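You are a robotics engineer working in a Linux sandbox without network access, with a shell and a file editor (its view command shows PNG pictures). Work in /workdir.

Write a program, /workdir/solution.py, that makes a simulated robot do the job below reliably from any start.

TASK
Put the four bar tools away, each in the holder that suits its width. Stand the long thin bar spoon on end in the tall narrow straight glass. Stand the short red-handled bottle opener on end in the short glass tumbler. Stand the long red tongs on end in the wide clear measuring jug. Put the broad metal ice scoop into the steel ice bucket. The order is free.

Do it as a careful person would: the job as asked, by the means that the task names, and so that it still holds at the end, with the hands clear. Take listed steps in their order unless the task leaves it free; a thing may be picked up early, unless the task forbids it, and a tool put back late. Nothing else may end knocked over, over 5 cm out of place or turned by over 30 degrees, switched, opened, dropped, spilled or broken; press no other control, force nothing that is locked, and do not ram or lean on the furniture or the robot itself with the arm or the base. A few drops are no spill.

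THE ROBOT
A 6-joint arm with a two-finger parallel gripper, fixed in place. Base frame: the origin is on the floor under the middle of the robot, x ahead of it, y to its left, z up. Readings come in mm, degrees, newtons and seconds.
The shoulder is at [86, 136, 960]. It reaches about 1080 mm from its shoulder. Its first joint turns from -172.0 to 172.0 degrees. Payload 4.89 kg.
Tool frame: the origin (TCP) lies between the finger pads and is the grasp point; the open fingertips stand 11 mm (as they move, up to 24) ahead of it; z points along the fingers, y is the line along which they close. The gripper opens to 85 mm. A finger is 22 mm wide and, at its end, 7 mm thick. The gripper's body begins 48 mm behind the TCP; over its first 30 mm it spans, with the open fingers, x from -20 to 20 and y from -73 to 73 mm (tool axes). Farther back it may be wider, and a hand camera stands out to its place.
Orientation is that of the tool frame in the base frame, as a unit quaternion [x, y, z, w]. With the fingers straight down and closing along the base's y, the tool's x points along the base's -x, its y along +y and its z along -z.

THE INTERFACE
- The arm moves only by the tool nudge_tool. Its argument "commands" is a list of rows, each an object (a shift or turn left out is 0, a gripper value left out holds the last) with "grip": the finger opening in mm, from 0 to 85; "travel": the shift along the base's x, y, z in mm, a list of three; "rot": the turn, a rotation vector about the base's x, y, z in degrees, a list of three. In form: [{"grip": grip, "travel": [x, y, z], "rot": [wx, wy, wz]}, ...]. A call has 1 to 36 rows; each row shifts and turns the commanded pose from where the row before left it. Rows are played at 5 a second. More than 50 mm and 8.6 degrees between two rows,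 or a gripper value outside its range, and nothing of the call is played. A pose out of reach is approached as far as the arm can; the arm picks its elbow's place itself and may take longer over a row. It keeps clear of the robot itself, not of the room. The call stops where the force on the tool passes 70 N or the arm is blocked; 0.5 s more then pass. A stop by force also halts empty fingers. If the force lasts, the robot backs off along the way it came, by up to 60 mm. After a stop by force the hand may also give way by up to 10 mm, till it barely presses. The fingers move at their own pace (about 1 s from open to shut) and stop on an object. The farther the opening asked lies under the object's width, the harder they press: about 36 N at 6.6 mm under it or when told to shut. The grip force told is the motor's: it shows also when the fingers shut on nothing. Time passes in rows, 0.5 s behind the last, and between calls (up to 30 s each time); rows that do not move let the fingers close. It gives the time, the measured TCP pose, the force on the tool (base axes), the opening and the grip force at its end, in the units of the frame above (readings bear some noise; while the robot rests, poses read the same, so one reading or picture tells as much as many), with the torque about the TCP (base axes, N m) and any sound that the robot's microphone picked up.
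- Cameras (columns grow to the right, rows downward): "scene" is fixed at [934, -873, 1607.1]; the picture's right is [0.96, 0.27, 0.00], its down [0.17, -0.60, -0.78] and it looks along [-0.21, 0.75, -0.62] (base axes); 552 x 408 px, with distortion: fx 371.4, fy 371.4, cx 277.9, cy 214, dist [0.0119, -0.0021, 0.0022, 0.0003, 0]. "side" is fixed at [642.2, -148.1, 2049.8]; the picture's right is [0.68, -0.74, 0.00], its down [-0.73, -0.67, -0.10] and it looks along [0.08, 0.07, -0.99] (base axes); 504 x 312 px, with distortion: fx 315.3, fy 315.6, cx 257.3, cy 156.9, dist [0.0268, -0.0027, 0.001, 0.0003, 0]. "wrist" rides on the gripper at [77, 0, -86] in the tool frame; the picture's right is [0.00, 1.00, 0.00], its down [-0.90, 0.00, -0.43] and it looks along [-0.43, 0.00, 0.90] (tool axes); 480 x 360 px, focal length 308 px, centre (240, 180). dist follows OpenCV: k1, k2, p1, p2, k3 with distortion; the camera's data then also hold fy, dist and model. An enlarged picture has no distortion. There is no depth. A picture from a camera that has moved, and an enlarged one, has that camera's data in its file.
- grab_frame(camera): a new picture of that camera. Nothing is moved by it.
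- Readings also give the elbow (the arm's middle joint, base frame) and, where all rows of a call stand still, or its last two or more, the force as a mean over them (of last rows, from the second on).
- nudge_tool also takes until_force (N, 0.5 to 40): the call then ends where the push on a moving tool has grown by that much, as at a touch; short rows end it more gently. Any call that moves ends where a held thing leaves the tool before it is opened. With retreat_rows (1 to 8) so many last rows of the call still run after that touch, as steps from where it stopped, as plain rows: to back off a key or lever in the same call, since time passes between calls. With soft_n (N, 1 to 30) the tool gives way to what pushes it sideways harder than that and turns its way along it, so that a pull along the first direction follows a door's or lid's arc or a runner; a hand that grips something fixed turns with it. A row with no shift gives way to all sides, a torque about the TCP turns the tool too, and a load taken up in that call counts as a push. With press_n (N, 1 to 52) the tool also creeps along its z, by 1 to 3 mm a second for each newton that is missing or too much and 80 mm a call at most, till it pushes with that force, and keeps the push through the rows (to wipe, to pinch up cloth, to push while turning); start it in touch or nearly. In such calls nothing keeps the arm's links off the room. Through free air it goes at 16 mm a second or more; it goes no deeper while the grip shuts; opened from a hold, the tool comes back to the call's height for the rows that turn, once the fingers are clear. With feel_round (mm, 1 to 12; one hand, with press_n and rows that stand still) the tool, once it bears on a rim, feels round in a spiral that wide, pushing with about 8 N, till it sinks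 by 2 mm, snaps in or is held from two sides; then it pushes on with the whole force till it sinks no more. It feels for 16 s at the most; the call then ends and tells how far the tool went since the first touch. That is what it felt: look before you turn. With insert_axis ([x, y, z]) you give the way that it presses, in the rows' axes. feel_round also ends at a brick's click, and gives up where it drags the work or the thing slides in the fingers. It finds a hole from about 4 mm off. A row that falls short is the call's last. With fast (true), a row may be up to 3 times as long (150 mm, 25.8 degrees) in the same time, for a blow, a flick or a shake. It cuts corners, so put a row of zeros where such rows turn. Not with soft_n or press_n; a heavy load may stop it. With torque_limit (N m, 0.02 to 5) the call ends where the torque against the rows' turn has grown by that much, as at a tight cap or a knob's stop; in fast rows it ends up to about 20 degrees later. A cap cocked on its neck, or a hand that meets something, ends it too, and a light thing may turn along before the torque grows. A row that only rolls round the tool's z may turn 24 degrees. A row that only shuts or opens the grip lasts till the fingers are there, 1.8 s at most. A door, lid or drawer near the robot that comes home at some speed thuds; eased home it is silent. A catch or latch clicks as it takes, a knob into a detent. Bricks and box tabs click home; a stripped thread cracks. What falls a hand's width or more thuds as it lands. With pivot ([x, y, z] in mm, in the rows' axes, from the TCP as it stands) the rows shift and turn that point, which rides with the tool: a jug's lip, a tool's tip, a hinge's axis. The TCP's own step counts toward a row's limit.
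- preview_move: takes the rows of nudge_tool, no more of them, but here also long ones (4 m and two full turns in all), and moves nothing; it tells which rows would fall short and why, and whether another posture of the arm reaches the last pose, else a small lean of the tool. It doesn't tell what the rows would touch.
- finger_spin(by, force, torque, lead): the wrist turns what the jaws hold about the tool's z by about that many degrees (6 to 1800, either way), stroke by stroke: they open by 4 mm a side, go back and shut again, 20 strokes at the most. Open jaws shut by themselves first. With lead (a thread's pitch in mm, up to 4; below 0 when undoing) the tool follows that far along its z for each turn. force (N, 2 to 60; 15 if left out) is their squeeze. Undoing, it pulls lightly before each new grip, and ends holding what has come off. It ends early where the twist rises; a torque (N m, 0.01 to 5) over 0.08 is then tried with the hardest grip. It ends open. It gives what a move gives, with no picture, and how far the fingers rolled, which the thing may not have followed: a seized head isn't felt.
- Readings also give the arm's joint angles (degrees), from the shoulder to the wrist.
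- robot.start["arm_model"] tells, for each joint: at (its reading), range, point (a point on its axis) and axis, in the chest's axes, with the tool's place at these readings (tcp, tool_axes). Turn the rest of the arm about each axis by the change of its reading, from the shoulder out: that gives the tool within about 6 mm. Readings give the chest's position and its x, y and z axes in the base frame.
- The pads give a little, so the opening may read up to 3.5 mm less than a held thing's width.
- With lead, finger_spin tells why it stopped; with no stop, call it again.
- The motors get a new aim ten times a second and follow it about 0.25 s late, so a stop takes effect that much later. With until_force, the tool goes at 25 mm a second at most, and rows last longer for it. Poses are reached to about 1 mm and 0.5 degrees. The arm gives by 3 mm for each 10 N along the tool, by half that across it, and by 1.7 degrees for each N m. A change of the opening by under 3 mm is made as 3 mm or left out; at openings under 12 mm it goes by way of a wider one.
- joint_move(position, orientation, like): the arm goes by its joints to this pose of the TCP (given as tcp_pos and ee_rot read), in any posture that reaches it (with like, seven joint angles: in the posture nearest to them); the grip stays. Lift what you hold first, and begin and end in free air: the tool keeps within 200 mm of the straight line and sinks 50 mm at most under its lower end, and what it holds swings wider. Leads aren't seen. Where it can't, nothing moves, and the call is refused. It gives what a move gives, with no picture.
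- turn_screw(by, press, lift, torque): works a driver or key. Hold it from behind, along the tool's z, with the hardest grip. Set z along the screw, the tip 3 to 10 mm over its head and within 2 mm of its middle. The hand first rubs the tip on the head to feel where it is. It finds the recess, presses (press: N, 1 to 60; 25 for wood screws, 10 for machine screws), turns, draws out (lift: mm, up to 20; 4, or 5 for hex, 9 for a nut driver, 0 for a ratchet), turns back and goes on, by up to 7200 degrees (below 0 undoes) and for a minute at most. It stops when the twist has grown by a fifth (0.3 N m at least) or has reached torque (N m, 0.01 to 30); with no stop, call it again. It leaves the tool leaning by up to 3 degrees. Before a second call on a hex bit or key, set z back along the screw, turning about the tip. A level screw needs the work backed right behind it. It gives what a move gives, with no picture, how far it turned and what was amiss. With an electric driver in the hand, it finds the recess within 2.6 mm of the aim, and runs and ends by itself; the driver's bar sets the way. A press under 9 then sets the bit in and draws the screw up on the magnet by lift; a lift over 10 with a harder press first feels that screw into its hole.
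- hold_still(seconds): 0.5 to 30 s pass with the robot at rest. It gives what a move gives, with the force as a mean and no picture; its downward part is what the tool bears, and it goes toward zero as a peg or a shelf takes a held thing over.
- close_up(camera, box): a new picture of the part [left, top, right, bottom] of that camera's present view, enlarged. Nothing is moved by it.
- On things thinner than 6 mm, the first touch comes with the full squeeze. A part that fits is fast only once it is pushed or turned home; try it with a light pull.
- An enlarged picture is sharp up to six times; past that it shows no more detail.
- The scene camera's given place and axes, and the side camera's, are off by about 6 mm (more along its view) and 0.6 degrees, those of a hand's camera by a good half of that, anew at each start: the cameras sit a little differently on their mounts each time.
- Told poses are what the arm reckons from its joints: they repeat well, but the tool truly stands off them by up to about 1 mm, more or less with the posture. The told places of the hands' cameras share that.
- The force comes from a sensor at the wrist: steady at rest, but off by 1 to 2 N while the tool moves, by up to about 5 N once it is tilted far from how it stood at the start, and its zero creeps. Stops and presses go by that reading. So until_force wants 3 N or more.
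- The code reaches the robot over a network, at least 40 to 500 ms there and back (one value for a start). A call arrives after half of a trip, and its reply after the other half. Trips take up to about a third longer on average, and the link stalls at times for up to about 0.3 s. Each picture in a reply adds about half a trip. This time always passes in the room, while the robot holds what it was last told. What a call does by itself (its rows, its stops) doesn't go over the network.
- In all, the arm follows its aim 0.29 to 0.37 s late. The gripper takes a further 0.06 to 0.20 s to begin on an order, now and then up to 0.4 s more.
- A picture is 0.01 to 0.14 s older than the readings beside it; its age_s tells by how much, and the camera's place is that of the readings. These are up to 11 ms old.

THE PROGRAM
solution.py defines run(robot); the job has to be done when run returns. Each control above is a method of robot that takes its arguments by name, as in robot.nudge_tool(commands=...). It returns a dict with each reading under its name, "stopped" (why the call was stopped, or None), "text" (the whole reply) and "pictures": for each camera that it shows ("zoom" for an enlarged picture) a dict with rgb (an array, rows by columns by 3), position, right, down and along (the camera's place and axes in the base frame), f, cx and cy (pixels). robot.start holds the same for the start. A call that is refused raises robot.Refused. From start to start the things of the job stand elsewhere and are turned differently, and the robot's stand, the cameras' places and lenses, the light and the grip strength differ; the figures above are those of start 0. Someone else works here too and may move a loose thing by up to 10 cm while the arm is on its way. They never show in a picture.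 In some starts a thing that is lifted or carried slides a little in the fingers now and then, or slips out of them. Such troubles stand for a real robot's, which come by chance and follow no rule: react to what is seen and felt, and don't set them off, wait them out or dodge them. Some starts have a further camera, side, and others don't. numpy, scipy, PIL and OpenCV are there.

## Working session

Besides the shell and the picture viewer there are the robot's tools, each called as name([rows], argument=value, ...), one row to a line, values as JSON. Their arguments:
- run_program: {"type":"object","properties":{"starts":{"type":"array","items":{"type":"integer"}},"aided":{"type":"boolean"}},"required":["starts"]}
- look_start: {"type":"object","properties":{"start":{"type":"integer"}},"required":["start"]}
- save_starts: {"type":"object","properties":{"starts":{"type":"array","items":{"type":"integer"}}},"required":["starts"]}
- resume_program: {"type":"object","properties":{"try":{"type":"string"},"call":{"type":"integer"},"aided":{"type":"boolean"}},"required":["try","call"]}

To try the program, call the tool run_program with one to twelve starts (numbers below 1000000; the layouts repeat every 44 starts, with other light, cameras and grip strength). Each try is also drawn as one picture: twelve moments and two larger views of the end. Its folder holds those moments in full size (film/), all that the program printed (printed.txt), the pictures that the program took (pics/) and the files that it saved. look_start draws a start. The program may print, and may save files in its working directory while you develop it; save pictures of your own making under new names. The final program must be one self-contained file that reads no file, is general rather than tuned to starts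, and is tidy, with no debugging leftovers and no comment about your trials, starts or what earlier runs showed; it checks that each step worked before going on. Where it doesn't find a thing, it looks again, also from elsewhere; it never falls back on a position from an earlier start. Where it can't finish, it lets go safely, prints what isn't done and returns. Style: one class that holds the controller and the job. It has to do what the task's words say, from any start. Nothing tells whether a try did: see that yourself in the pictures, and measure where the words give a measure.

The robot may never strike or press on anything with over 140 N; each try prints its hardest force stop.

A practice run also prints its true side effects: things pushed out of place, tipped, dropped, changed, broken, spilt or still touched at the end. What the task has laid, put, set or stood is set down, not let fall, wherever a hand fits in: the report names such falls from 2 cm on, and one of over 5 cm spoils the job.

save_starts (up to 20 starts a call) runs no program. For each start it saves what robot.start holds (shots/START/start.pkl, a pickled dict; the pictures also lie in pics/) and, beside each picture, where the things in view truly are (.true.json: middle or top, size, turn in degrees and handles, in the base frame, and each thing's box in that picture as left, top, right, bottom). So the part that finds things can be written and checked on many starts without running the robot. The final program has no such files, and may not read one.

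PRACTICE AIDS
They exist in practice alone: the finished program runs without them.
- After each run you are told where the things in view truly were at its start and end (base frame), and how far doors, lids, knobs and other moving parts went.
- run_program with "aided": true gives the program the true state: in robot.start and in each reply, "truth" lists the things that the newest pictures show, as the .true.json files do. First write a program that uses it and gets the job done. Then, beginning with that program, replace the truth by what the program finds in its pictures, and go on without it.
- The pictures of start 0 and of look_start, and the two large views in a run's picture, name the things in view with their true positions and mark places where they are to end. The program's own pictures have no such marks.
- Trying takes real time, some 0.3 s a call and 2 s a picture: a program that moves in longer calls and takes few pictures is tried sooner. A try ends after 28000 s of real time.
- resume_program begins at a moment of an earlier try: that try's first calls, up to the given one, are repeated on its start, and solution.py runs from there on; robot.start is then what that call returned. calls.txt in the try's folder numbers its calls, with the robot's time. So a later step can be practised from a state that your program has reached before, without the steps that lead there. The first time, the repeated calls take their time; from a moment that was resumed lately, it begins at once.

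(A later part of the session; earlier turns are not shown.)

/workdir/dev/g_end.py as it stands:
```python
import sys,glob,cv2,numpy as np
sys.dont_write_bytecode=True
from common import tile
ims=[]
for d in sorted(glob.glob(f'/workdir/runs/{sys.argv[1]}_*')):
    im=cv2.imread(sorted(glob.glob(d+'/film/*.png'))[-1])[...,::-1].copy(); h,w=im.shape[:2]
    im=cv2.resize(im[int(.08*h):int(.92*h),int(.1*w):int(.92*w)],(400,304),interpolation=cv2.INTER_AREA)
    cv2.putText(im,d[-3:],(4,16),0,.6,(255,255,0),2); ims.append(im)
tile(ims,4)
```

View /workdir/view/a.png

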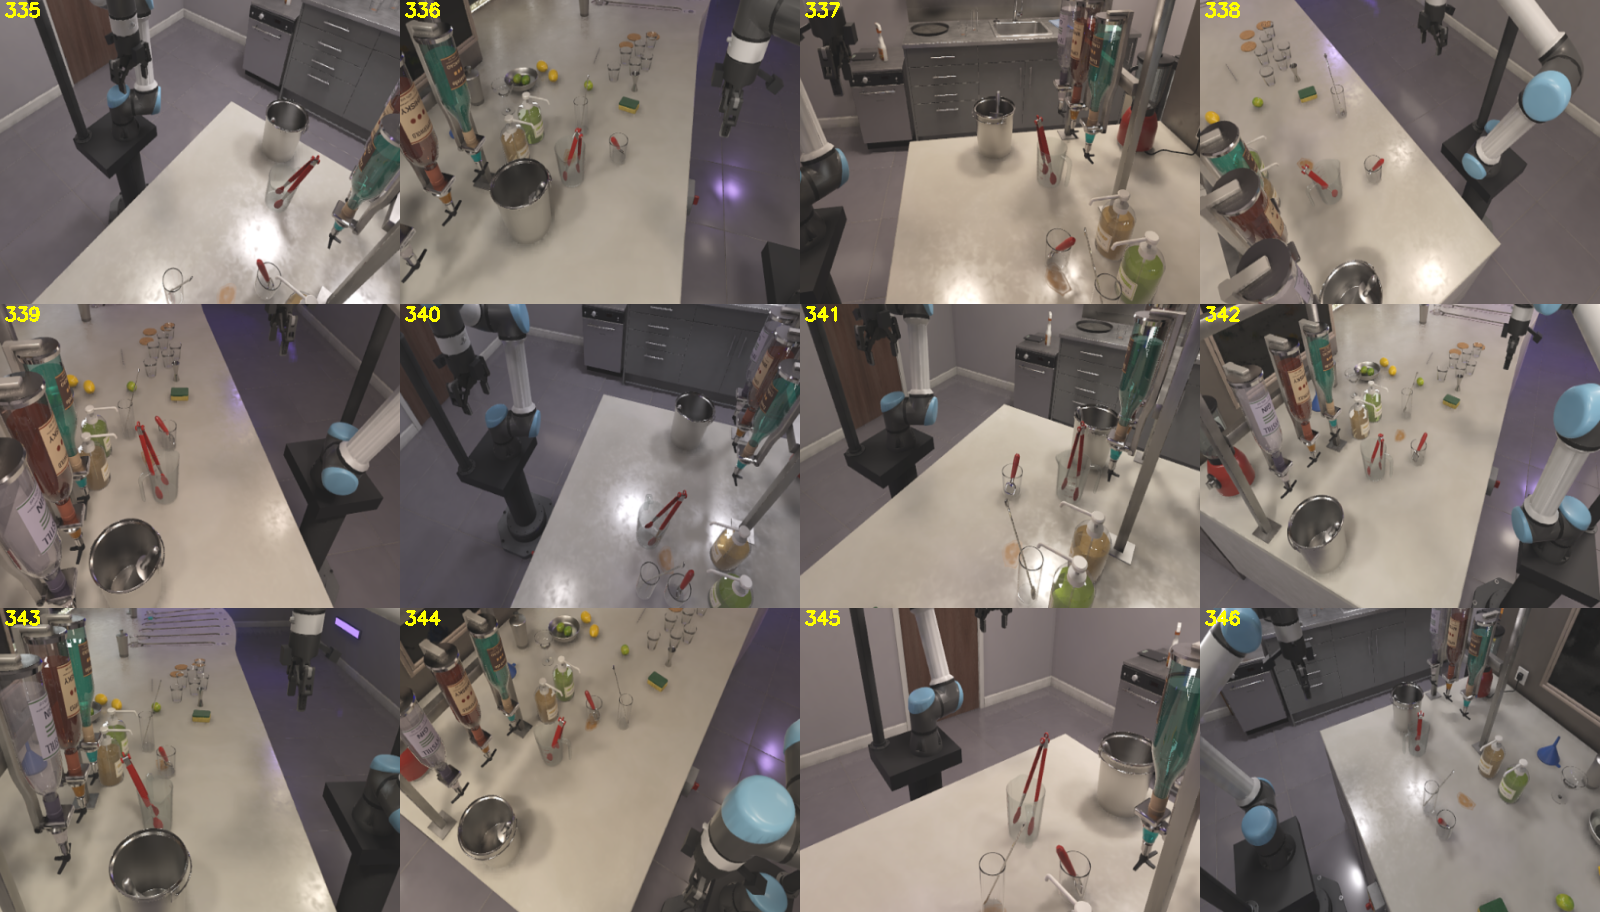

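View /workdir/view/b.png

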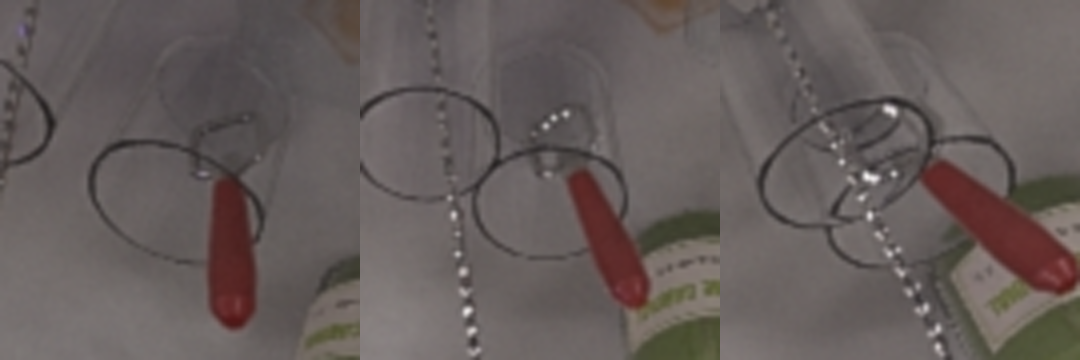

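run_program(starts=[880000,880001,880002,880003,880005,880006,880016,880039,880040,880041,880042,880043])

```text
start 880000: the program ran to its end; ended at 371 s after 195 calls; force stops 0; side effects: none; picture: runs/056_start880000/film.png
truly, at the start (base frame, mm): bar spoon middle [718.0, -370.0, 854.0], turned 79.0 degrees; tall glass middle [980.0, -430.0, 925.0], turned -20.0 degrees; bottle opener middle [520.0, -283.0, 862.0], turned 47.0 degrees; tumbler middle [886.0, -269.0, 896.0], turned 133.0 degrees; tongs middle [555.0, -99.0, 865.0], turned 149.0 degrees; measuring jug middle [865.0, -110.0, 922.0], turned 0.0 degrees; ice scoop middle [648.0, 184.0, 871.0], turned 98.0 degrees; ice bucket middle [905.0, 80.0, 945.0], turned -87.0 degrees
truly, at the end (base frame, mm): bar spoon middle [953.0, -432.0, 1000.0], turned -3.0 degrees; tall glass middle [980.0, -430.0, 925.0], turned -20.0 degrees; bottle opener middle [889.0, -260.0, 924.0], turned -141.0 degrees; tumbler middle [886.0, -269.0, 896.0], turned 133.0 degrees; tongs middle [889.0, -97.0, 986.0], turned -148.0 degrees; measuring jug middle [864.0, -110.0, 922.0], turned 0.0 degrees; ice scoop middle [901.0, 74.0, 934.0], turned -148.0 degrees; ice bucket middle [905.0, 80.0, 945.0], turned -87.0 degrees
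truly, parts that move: ice bucket handle turns from 93 (shut) to -93 (open) degrees: 93 at the start, 93 to 93 on the way, 93 at the end; bar power switch turns from 0 (shut) to 90 (open) degrees: 90 at the start, 90 to 90 on the way, 90 at the end; sugar syrup pump slides from 0 (shut) to 18 (open) mm: -0 at the start, -0 to -0 on the way, -0 at the end; lime cordial pump slides from 0 (shut) to 18 (open) mm: -0 at the start, -0 to -0 on the way, -0 at the end; gantry curacao push bar slides from 0 (shut) to 12 (open) mm: -0 at the start, -0 to -0 on the way, -0 at the end; gantry whisky push bar slides from 0 (shut) to 12 (open) mm: -0 at the start, -0 to -0 on the way, -0 at the end; gantry gin push bar slides from 0 (shut) to 12 (open) mm: -0 at the start, -0 to -0 on the way, -0 at the end

start 880001: the program ran to its end; ended at 779 s after 329 calls; force stops 0; side effects: none; picture: runs/056_start880001/film.png
truly, at the start (base frame, mm): bar spoon middle [472.0, -359.0, 854.0], turned 93.0 degrees; tall glass middle [752.0, -441.0, 925.0], turned 127.0 degrees; bottle opener middle [665.0, -249.0, 862.0], turned -129.0 degrees; tumbler middle [889.0, -319.0, 896.0], turned -29.0 degrees; tongs middle [597.0, 40.0, 865.0], turned 53.0 degrees; measuring jug middle [957.0, -93.0, 922.0], turned 104.0 degrees; ice scoop middle [578.0, 289.0, 871.0], turned -74.0 degrees; ice bucket middle [906.0, 343.0, 945.0], turned -126.0 degrees
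truly, at the end (base frame, mm): bar spoon middle [767.0, -462.0, 999.0], turned 123.0 degrees; tall glass middle [752.0, -441.0, 925.0], turned 127.0 degrees; bottle opener middle [896.0, -323.0, 923.0], turned 147.0 degrees; tumbler middle [889.0, -319.0, 896.0], turned -29.0 degrees; tongs middle [920.0, -114.0, 986.0], turned -4.0 degrees; measuring jug middle [957.0, -93.0, 922.0], turned 104.0 degrees; ice scoop middle [929.0, 307.0, 958.0], turned -75.0 degrees; ice bucket middle [906.0, 343.0, 945.0], turned -126.0 degrees
truly, parts that move: ice bucket handle turns from 93 (shut) to -93 (open) degrees: 93 at the start, 93 to 93 on the way, 93 at the end; sugar syrup pump slides from 0 (shut) to 18 (open) mm: -0 at the start, -0 to -0 on the way, -0 at the end; lime cordial pump slides from 0 (shut) to 18 (open) mm: -0 at the start, -0 to -0 on the way, -0 at the end; gantry curacao push bar slides from 0 (shut) to 12 (open) mm: -0 at the start, -0 to -0 on the way, -0 at the end; gantry gin push bar slides from 0 (shut) to 12 (open) mm: -0 at the start, -0 to -0 on the way, -0 at the end; gantry whisky push bar slides from 0 (shut) to 12 (open) mm: -0 at the start, -0 to -0 on the way, -0 at the end; bar power switch turns from 0 (shut) to 90 (open) degrees: 90 at the start, 90 to 90 on the way, 90 at the end
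Setback: a close look does not show the bottle opener in the expected place.
Setback: the bottle opener slipped out of the fingers.
Setback: the bar spoon slipped out of the fingers.

start 880002: the program ran to its end; ended at 528 s after 238 calls; force stops 0; side effects: none; picture: runs/056_start880002/film.png
truly, at the start (base frame, mm): bar spoon middle [574.0, -350.0, 854.0], turned -144.0 degrees; tall glass middle [823.0, -313.0, 925.0], turned 90.0 degrees; bottle opener middle [551.0, -35.0, 862.0], turned -35.0 degrees; tumbler middle [922.0, -319.0, 896.0], turned -177.0 degrees; tongs middle [429.0, 265.0, 865.0], turned -60.0 degrees; measuring jug middle [807.0, -50.0, 922.0], turned 138.0 degrees; ice scoop middle [602.0, 324.0, 871.0], turned -85.0 degrees; ice bucket middle [783.0, 393.0, 945.0], turned -1.0 degrees
truly, at the end (base frame, mm): bar spoon middle [844.0, -329.0, 999.0], turned 145.0 degrees; tall glass middle [823.0, -313.0, 925.0], turned 90.0 degrees; bottle opener middle [928.0, -314.0, 923.0], turned -144.0 degrees; tumbler middle [922.0, -319.0, 896.0], turned -177.0 degrees; tongs middle [779.0, -55.0, 987.0], turned -37.0 degrees; measuring jug middle [809.0, -61.0, 922.0], turned 134.0 degrees; ice scoop middle [747.0, 388.0, 951.0], turned 177.0 degrees; ice bucket middle [783.0, 393.0, 945.0], turned -1.0 degrees
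truly, parts that move: ice bucket handle turns from 93 (shut) to -93 (open) degrees: 93 at the start, 93 to 93 on the way, 93 at the end; lime cordial pump slides from 0 (shut) to 18 (open) mm: -0 at the start, -0 to -0 on the way, -0 at the end; sugar syrup pump slides from 0 (shut) to 18 (open) mm: -0 at the start, -0 to -0 on the way, -0 at the end; gantry curacao push bar slides from 0 (shut) to 12 (open) mm: -0 at the start, -0 to -0 on the way, -0 at the end; gantry gin push bar slides from 0 (shut) to 12 (open) mm: -0 at the start, -0 to -0 on the way, -0 at the end; gantry whisky push bar slides from 0 (shut) to 12 (open) mm: -0 at the start, -0 to -0 on the way, -0 at the end
Setback: the tongs slipped out of the fingers.

start 880003: the program ran to its end; ended at 702 s after 345 calls; force stops 0; side effects: none; picture: runs/056_start880003/film.png
truly, at the start (base frame, mm): bar spoon middle [543.0, -410.0, 854.0], turned 26.0 degrees; tall glass middle [800.0, -407.0, 925.0], turned 148.0 degrees; bottle opener middle [457.0, -77.0, 862.0], turned -12.0 degrees; tumbler middle [972.0, -202.0, 896.0], turned 179.0 degrees; tongs middle [658.0, -143.0, 865.0], turned -92.0 degrees; measuring jug middle [925.0, -43.0, 922.0], turned -54.0 degrees; ice scoop middle [554.0, 252.0, 871.0], turned -80.0 degrees; ice bucket middle [928.0, 246.0, 945.0], turned -49.0 degrees
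truly, at the end (base frame, mm): bar spoon middle [813.0, -429.0, 999.0], turned 121.0 degrees; tall glass middle [800.0, -407.0, 925.0], turned 148.0 degrees; bottle opener middle [960.0, -202.0, 920.0], turned 2.0 degrees; tumbler middle [972.0, -202.0, 896.0], turned 179.0 degrees; tongs middle [916.0, -53.0, 988.0], turned 156.0 degrees; measuring jug middle [925.0, -43.0, 922.0], turned -54.0 degrees; ice scoop middle [892.0, 245.0, 951.0], turned 178.0 degrees; ice bucket middle [927.0, 246.0, 945.0], turned -49.0 degrees
truly, parts that move: ice bucket handle turns from 93 (shut) to -93 (open) degrees: 93 at the start, 93 to 93 on the way, 93 at the end; sugar syrup pump slides from 0 (shut) to 18 (open) mm: -0 at the start, -0 to -0 on the way, -0 at the end; lime cordial pump slides from 0 (shut) to 18 (open) mm: -0 at the start, -0 to -0 on the way, -0 at the end; gantry curacao push bar slides from 0 (shut) to 12 (open) mm: -0 at the start, -0 to -0 on the way, -0 at the end; gantry whisky push bar slides from 0 (shut) to 12 (open) mm: -0 at the start, -0 to -0 on the way, -0 at the end; gantry gin push bar slides from 0 (shut) to 12 (open) mm: -0 at the start, -0 to -0 on the way, -0 at the end
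Setback: the bottle opener slipped out of the fingers.
Setback: the bottle opener slipped out of the fingers.
Setback: the tongs slipped out of the fingers.

start 880005: the program ran to its end; ended at 483 s after 237 calls; force stops 0; side effects: none; picture: runs/056_start880005/film.png
truly, at the start (base frame, mm): bar spoon middle [508.0, -473.0, 854.0], turned -143.0 degrees; tall glass middle [728.0, -493.0, 925.0], turned 59.0 degrees; bottle opener middle [484.0, -252.0, 862.0], turned 132.0 degrees; tumbler middle [897.0, -441.0, 896.0], turned -19.0 degrees; tongs middle [721.0, -252.0, 865.0], turned -179.0 degrees; measuring jug middle [742.0, -115.0, 922.0], turned 8.0 degrees; ice scoop middle [527.0, 32.0, 871.0], turned 111.0 degrees; ice bucket middle [944.0, 104.0, 945.0], turned -142.0 degrees
truly, at the end (base frame, mm): bar spoon middle [740.0, -516.0, 1000.0], turned 120.0 degrees; tall glass middle [728.0, -493.0, 925.0], turned 59.0 degrees; bottle opener middle [885.0, -438.0, 921.0], turned -24.0 degrees; tumbler middle [897.0, -441.0, 896.0], turned -19.0 degrees; tongs middle [758.0, -145.0, 986.0], turned 153.0 degrees; measuring jug middle [742.0, -115.0, 922.0], turned 8.0 degrees; ice scoop middle [909.0, 109.0, 951.0], turned 171.0 degrees; ice bucket middle [943.0, 104.0, 945.0], turned -142.0 degrees
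truly, parts that move: ice bucket handle turns from 93 (shut) to -93 (open) degrees: 93 at the start, 93 to 93 on the way, 93 at the end; bar power switch turns from 0 (shut) to 90 (open) degrees: 90 at the start, 90 to 90 on the way, 90 at the end; lime cordial pump slides from 0 (shut) to 18 (open) mm: -0 at the start, -0 to -0 on the way, -0 at the end; sugar syrup pump slides from 0 (shut) to 18 (open) mm: -0 at the start, -0 to -0 on the way, -0 at the end; gantry whisky push bar slides from 0 (shut) to 12 (open) mm: -0 at the start, -0 to -0 on the way, -0 at the end; gantry curacao push bar slides from 0 (shut) to 12 (open) mm: -0 at the start, -0 to -0 on the way, -0 at the end; gantry gin push bar slides from 0 (shut) to 12 (open) mm: -0 at the start, -0 to -0 on the way, -0 at the end
Setback: the ice scoop slipped out of the fingers.

start 880006: the program ran to its end; ended at 358 s after 188 calls; force stops 0; side effects: none; picture: runs/056_start880006/film.png
truly, at the start (base frame, mm): bar spoon middle [419.0, -795.0, 854.0], turned 1.0 degrees; tall glass middle [592.0, -598.0, 925.0], turned -105.0 degrees; bottle opener middle [601.0, -471.0, 862.0], turned 44.0 degrees; tumbler middle [450.0, -685.0, 896.0], turned 12.0 degrees; tongs middle [529.0, -300.0, 865.0], turned 15.0 degrees; measuring jug middle [855.0, -377.0, 922.0], turned -18.0 degrees; ice scoop middle [399.0, -89.0, 871.0], turned -139.0 degrees; ice bucket middle [911.0, -21.0, 945.0], turned -51.0 degrees
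truly, at the end (base frame, mm): bar spoon middle [594.0, -624.0, 1000.0], turned 92.0 degrees; tall glass middle [592.0, -598.0, 925.0], turned -105.0 degrees; bottle opener middle [450.0, -693.0, 923.0], turned 89.0 degrees; tumbler middle [450.0, -685.0, 896.0], turned 12.0 degrees; tongs middle [804.0, -346.0, 985.0], turned -62.0 degrees; measuring jug middle [855.0, -377.0, 922.0], turned -18.0 degrees; ice scoop middle [877.0, -21.0, 951.0], turned 175.0 degrees; ice bucket middle [911.0, -21.0, 945.0], turned -51.0 degrees
truly, parts that move: ice bucket handle turns from 93 (shut) to -93 (open) degrees: 93 at the start, 93 to 93 on the way, 93 at the end; gantry gin push bar slides from 0 (shut) to 12 (open) mm: -0 at the start, -0 to -0 on the way, -0 at the end; gantry whisky push bar slides from 0 (shut) to 12 (open) mm: -0 at the start, -0 to -0 on the way, -0 at the end; bar power switch turns from 0 (shut) to 90 (open) degrees: 90 at the start, 90 to 90 on the way, 90 at the end; gantry curacao push bar slides from 0 (shut) to 12 (open) mm: -0 at the start, -0 to -0 on the way, -0 at the end; sugar syrup pump slides from 0 (shut) to 18 (open) mm: -0 at the start, -0 to -0 on the way, -0 at the end

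start 880016: the program ran to its end; ended at 372 s after 201 calls; force stops 0; side effects: none; picture: runs/056_start880016/film.png
truly, at the start (base frame, mm): bar spoon middle [511.0, -521.0, 854.0], turned 124.0 degrees; tall glass middle [820.0, -604.0, 925.0], turned -90.0 degrees; bottle opener middle [715.0, -435.0, 862.0], turned 3.0 degrees; tumbler middle [975.0, -460.0, 896.0], turned -42.0 degrees; tongs middle [526.0, -229.0, 865.0], turned -157.0 degrees; measuring jug middle [870.0, -265.0, 922.0], turned 130.0 degrees; ice scoop middle [658.0, -28.0, 871.0], turned 63.0 degrees; ice bucket middle [892.0, 42.0, 945.0], turned 122.0 degrees
truly, at the end (base frame, mm): bar spoon middle [832.0, -627.0, 999.0], turned 120.0 degrees; tall glass middle [820.0, -604.0, 925.0], turned -90.0 degrees; bottle opener middle [963.0, -462.0, 920.0], turned 10.0 degrees; tumbler middle [975.0, -460.0, 896.0], turned -42.0 degrees; tongs middle [845.0, -255.0, 987.0], turned -42.0 degrees; measuring jug middle [871.0, -265.0, 922.0], turned 131.0 degrees; ice scoop middle [870.0, 72.0, 952.0], turned 122.0 degrees; ice bucket middle [892.0, 42.0, 945.0], turned 122.0 degrees
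truly, parts that move: ice bucket handle turns from 93 (shut) to -93 (open) degrees: 93 at the start, 93 to 93 on the way, 93 at the end; bar power switch turns from 0 (shut) to 90 (open) degrees: 90 at the start, 90 to 90 on the way, 90 at the end; lime cordial pump slides from 0 (shut) to 18 (open) mm: -0 at the start, -0 to -0 on the way, -0 at the end; sugar syrup pump slides from 0 (shut) to 18 (open) mm: -0 at the start, -0 to -0 on the way, -0 at the end; gantry curacao push bar slides from 0 (shut) to 12 (open) mm: -0 at the start, -0 to -0 on the way, -0 at the end; gantry whisky push bar slides from 0 (shut) to 12 (open) mm: -0 at the start, -0 to -0 on the way, -0 at the end; gantry gin push bar slides from 0 (shut) to 12 (open) mm: -0 at the start, -0 to -0 on the way, -0 at the end

start 880039: the program ran to its end; ended at 464 s after 191 calls; force stops 0; side effects: none; picture: runs/056_start880039/film.png
truly, at the start (base frame, mm): bar spoon middle [655.0, -355.0, 854.0], turned -110.0 degrees; tall glass middle [1021.0, -199.0, 925.0], turned 69.0 degrees; bottle opener middle [528.0, -97.0, 862.0], turned -165.0 degrees; tumbler middle [985.0, -36.0, 896.0], turned 36.0 degrees; tongs middle [626.0, 48.0, 865.0], turned -146.0 degrees; measuring jug middle [1083.0, 110.0, 922.0], turned -5.0 degrees; ice scoop middle [623.0, 385.0, 871.0], turned 113.0 degrees; ice bucket middle [864.0, 387.0, 945.0], turned 45.0 degrees
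truly, at the end (base frame, mm): bar spoon middle [999.0, -184.0, 999.0], turned -31.0 degrees; tall glass middle [1021.0, -199.0, 925.0], turned 69.0 degrees; bottle opener middle [993.0, -38.0, 923.0], turned 163.0 degrees; tumbler middle [985.0, -36.0, 896.0], turned 36.0 degrees; tongs middle [1027.0, 104.0, 986.0], turned -2.0 degrees; measuring jug middle [1083.0, 110.0, 922.0], turned -5.0 degrees; ice scoop middle [901.0, 420.0, 962.0], turned 47.0 degrees; ice bucket middle [864.0, 387.0, 945.0], turned 45.0 degrees
truly, parts that move: ice bucket handle turns from 93 (shut) to -93 (open) degrees: 93 at the start, 93 to 93 on the way, 93 at the end; bar power switch turns from 0 (shut) to 90 (open) degrees: 90 at the start, 90 to 90 on the way, 90 at the end; gantry curacao push bar slides from 0 (shut) to 12 (open) mm: -0 at the start, -0 to -0 on the way, -0 at the end; sugar syrup pump slides from 0 (shut) to 18 (open) mm: -0 at the start, -0 to -0 on the way, -0 at the end; gantry whisky push bar slides from 0 (shut) to 12 (open) mm: -0 at the start, -0 to -0 on the way, -0 at the end; lime cordial pump slides from 0 (shut) to 18 (open) mm: -0 at the start, -0 to -0 on the way, -0 at the end; gantry gin push bar slides from 0 (shut) to 12 (open) mm: -0 at the start, -0 to -0 on the way, -0 at the end

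start 880040: the program ran to its end; ended at 1038 s after 492 calls; force stops 0; side effects: none; picture: runs/056_start880040/film.png
truly, at the start (base frame, mm): bar spoon middle [631.0, -305.0, 854.0], turned 27.0 degrees; tall glass middle [940.0, -364.0, 925.0], turned -102.0 degrees; bottle opener middle [560.0, -124.0, 862.0], turned -140.0 degrees; tumbler middle [759.0, -114.0, 896.0], turned -121.0 degrees; tongs middle [481.0, 63.0, 865.0], turned -136.0 degrees; measuring jug middle [845.0, 87.0, 922.0], turned -6.0 degrees; ice scoop middle [450.0, 372.0, 871.0], turned -146.0 degrees; ice bucket middle [926.0, 411.0, 945.0], turned 8.0 degrees
truly, at the end (base frame, mm): bar spoon middle [913.0, -365.0, 999.0], turned 1.0 degrees; tall glass middle [940.0, -364.0, 925.0], turned -102.0 degrees; bottle opener middle [762.0, -122.0, 923.0], turned 114.0 degrees; tumbler middle [759.0, -114.0, 896.0], turned -121.0 degrees; tongs middle [798.0, 61.0, 986.0], turned 30.0 degrees; measuring jug middle [845.0, 87.0, 922.0], turned -6.0 degrees; ice scoop middle [890.0, 413.0, 951.0], turned 171.0 degrees; ice bucket middle [926.0, 411.0, 945.0], turned 8.0 degrees
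truly, parts that move: ice bucket handle turns from 93 (shut) to -93 (open) degrees: 93 at the start, 93 to 93 on the way, 93 at the end; sugar syrup pump slides from 0 (shut) to 18 (open) mm: -0 at the start, -0 to -0 on the way, -0 at the end; bar power switch turns from 0 (shut) to 90 (open) degrees: 90 at the start, 90 to 90 on the way, 90 at the end; lime cordial pump slides from 0 (shut) to 18 (open) mm: -0 at the start, -0 to -0 on the way, -0 at the end; gantry curacao push bar slides from 0 (shut) to 12 (open) mm: -0 at the start, -0 to -0 on the way, -0 at the end; gantry whisky push bar slides from 0 (shut) to 12 (open) mm: -0 at the start, -0 to -0 on the way, -0 at the end; gantry gin push bar slides from 0 (shut) to 12 (open) mm: -0 at the start, -0 to -0 on the way, -0 at the end
Setback: a close look does not show the bottle opener in the expected place.
Setback: the ice scoop slipped out of the fingers.
Setback: the ice scoop slipped out of the fingers.
Setback: the ice scoop slipped out of the fingers.
Setback: the ice scoop slipped out of the fingers.
Setback: the bar spoon slipped out of the fingers.

start 880041: the program ran to its end; ended at 390 s after 196 calls; force stops 0; side effects: none; picture: runs/056_start880041/film.png
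truly, at the start (base frame, mm): bar spoon middle [733.0, -360.0, 854.0], turned -86.0 degrees; tall glass middle [956.0, -428.0, 925.0], turned -152.0 degrees; bottle opener middle [822.0, -337.0, 862.0], turned -103.0 degrees; tumbler middle [1025.0, -255.0, 896.0], turned -88.0 degrees; tongs middle [584.0, -92.0, 865.0], turned -79.0 degrees; measuring jug middle [920.0, -98.0, 922.0], turned -77.0 degrees; ice scoop middle [746.0, 394.0, 871.0], turned -179.0 degrees; ice bucket middle [978.0, 202.0, 945.0], turned -163.0 degrees
truly, at the end (base frame, mm): bar spoon middle [934.0, -414.0, 1000.0], turned -35.0 degrees; tall glass middle [956.0, -428.0, 925.0], turned -152.0 degrees; bottle opener middle [1013.0, -258.0, 920.0], turned 13.0 degrees; tumbler middle [1025.0, -255.0, 896.0], turned -88.0 degrees; tongs middle [959.0, -83.0, 987.0], turned -154.0 degrees; measuring jug middle [920.0, -98.0, 922.0], turned -77.0 degrees; ice scoop middle [943.0, 197.0, 951.0], turned 178.0 degrees; ice bucket middle [978.0, 202.0, 945.0], turned -163.0 degrees
truly, parts that move: ice bucket handle turns from 93 (shut) to -93 (open) degrees: 93 at the start, 93 to 93 on the way, 93 at the end; sugar syrup pump slides from 0 (shut) to 18 (open) mm: -0 at the start, -0 to -0 on the way, -0 at the end; lime cordial pump slides from 0 (shut) to 18 (open) mm: -0 at the start, -0 to -0 on the way, -0 at the end; gantry curacao push bar slides from 0 (shut) to 12 (open) mm: -0 at the start, -0 to -0 on the way, -0 at the end; gantry whisky push bar slides from 0 (shut) to 12 (open) mm: -0 at the start, -0 to -0 on the way, -0 at the end; gantry gin push bar slides from 0 (shut) to 12 (open) mm: -0 at the start, -0 to -0 on the way, -0 at the end

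start 880042: the program ran to its end; ended at 439 s after 208 calls; force stops 0; side effects: none; picture: runs/056_start880042/film.png
truly, at the start (base frame, mm): bar spoon middle [520.0, -296.0, 854.0], turned 94.0 degrees; tall glass middle [717.0, -209.0, 925.0], turned -14.0 degrees; bottle opener middle [513.0, -60.0, 862.0], turned 152.0 degrees; tumbler middle [782.0, -81.0, 896.0], turned 170.0 degrees; tongs middle [657.0, 106.0, 865.0], turned 12.0 degrees; measuring jug middle [969.0, 9.0, 922.0], turned 72.0 degrees; ice scoop middle [629.0, 335.0, 871.0], turned 48.0 degrees; ice bucket middle [998.0, 259.0, 945.0], turned 60.0 degrees
truly, at the end (base frame, mm): bar spoon middle [728.0, -232.0, 999.0], turned 118.0 degrees; tall glass middle [717.0, -209.0, 925.0], turned -14.0 degrees; bottle opener middle [787.0, -87.0, 923.0], turned 123.0 degrees; tumbler middle [782.0, -81.0, 896.0], turned 170.0 degrees; tongs middle [927.0, -33.0, 988.0], turned 37.0 degrees; measuring jug middle [969.0, 9.0, 922.0], turned 72.0 degrees; ice scoop middle [963.0, 253.0, 951.0], turned -180.0 degrees; ice bucket middle [998.0, 259.0, 945.0], turned 60.0 degrees
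truly, parts that move: bar power switch turns from 0 (shut) to 90 (open) degrees: 90 at the start, 90 to 90 on the way, 90 at the end; gantry curacao push bar slides from 0 (shut) to 12 (open) mm: -0 at the start, -0 to -0 on the way, -0 at the end; ice bucket handle turns from 93 (shut) to -93 (open) degrees: 93 at the start, 93 to 93 on the way, 93 at the end; sugar syrup pump slides from 0 (shut) to 18 (open) mm: -0 at the start, -0 to -0 on the way, -0 at the end; gantry whisky push bar slides from 0 (shut) to 12 (open) mm: -0 at the start, -0 to -0 on the way, -0 at the end; gantry gin push bar slides from 0 (shut) to 12 (open) mm: -0 at the start, -0 to -0 on the way, -0 at the end

start 880043: the program ran to its end; ended at 438 s after 191 calls; force stops 0; side effects: none; picture: runs/056_start880043/film.png
truly, at the start (base frame, mm): bar spoon middle [465.0, -388.0, 854.0], turned -21.0 degrees; tall glass middle [947.0, -399.0, 925.0], turned 177.0 degrees; bottle opener middle [663.0, -65.0, 862.0], turned -170.0 degrees; tumbler middle [756.0, -392.0, 896.0], turned -127.0 degrees; tongs middle [562.0, -155.0, 865.0], turned -174.0 degrees; measuring jug middle [867.0, -139.0, 922.0], turned 134.0 degrees; ice scoop middle [467.0, 268.0, 871.0], turned 158.0 degrees; ice bucket middle [900.0, 222.0, 945.0], turned 90.0 degrees
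truly, at the end (base frame, mm): bar spoon middle [921.0, -393.0, 1000.0], turned -13.0 degrees; tall glass middle [947.0, -399.0, 925.0], turned 177.0 degrees; bottle opener middle [764.0, -391.0, 923.0], turned -178.0 degrees; tumbler middle [756.0, -392.0, 896.0], turned -127.0 degrees; tongs middle [836.0, -163.0, 986.0], turned -1.0 degrees; measuring jug middle [867.0, -139.0, 922.0], turned 134.0 degrees; ice scoop middle [865.0, 218.0, 951.0], turned 178.0 degrees; ice bucket middle [900.0, 222.0, 945.0], turned 90.0 degrees
truly, parts that move: ice bucket handle turns from 93 (shut) to -93 (open) degrees: 93 at the start, 93 to 93 on the way, 93 at the end; gantry whisky push bar slides from 0 (shut) to 12 (open) mm: -0 at the start, -0 to -0 on the way, -0 at the end; gantry gin push bar slides from 0 (shut) to 12 (open) mm: -0 at the start, -0 to -0 on the way, -0 at the end; gantry curacao push bar slides from 0 (shut) to 12 (open) mm: -0 at the start, -0 to -0 on the way, -0 at the end; sugar syrup pump slides from 0 (shut) to 18 (open) mm: -0 at the start, -0 to -0 on the way, -0 at the end; lime cordial pump slides from 0 (shut) to 18 (open) mm: -0 at the start, -0 to -0 on the way, -0 at the end; bar power switch turns from 0 (shut) to 90 (open) degrees: 90 at the start, 90 to 90 on the way, 90 at the end
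```

```bash
cd /workdir; python3 dev/g_end.py 056; cmp solution.py dev/final_v9.py && echo same; for r in runs/05[456]_*; do cmp -s $r/solution.py solution.py || echo differs $r; done; echo slips $(cat runs/05[456]_*/printed.txt | grep -c slipped) in $(grep -l slipped runs/05[456]_*/printed.txt | wc -l); cat runs/05[456]_*/printed.txt | grep -v slipped | sed 's/the \(bottle opener\|tongs\|bar spoon\|ice scoop\)/X/' | sort | uniq -c; grep -n "open(\|pickle\|truth\|TODO\|print(" solution.py; grep -n -i "#.*\(start\b\|trial\|run\b\|earlier\)" solution.py; grep -n "^class \|^import\|^from" solution.py; python3 -m pyflakes solution.py 2>&1 | head; find . -name __pycache__ -prune -exec rm -rf {} +
```

```text
same
slips 29 in 13
      1 Setback: X cannot be lined up with the ice bucket.
      9 Setback: a close look does not show X in the expected place.
      2 Setback: the fingers met something over X.
1435:                print(f"Setback: {setback}.")
1442:                print(f"Not done: the {tool.name} is not seen in the {tool.holder.name}.")
6:import copy
7:from contextlib import suppress
8:from dataclasses import dataclass, replace
10:import cv2
11:import numpy as np
12:from scipy.spatial.transform import Rotation
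31:class Holder:
45:class Grip:
56:class Tool:
316:class View:
655:class Setback(Exception):
659:class BarTidier:
python3.13: No module named pyflakes
```

View /workdir/view/a.png

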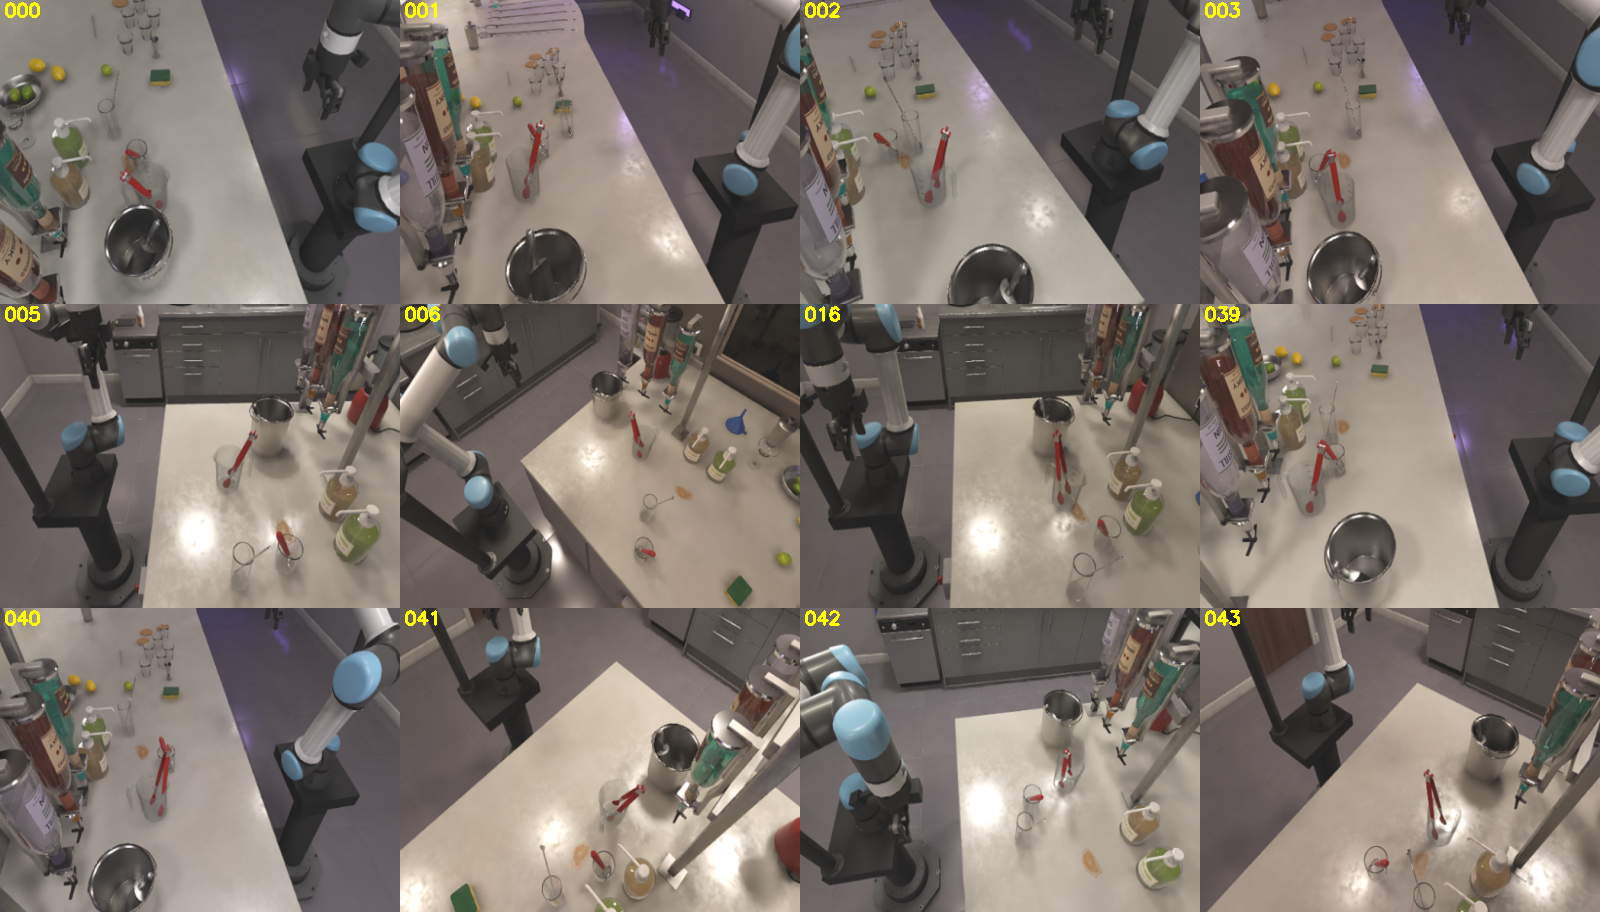

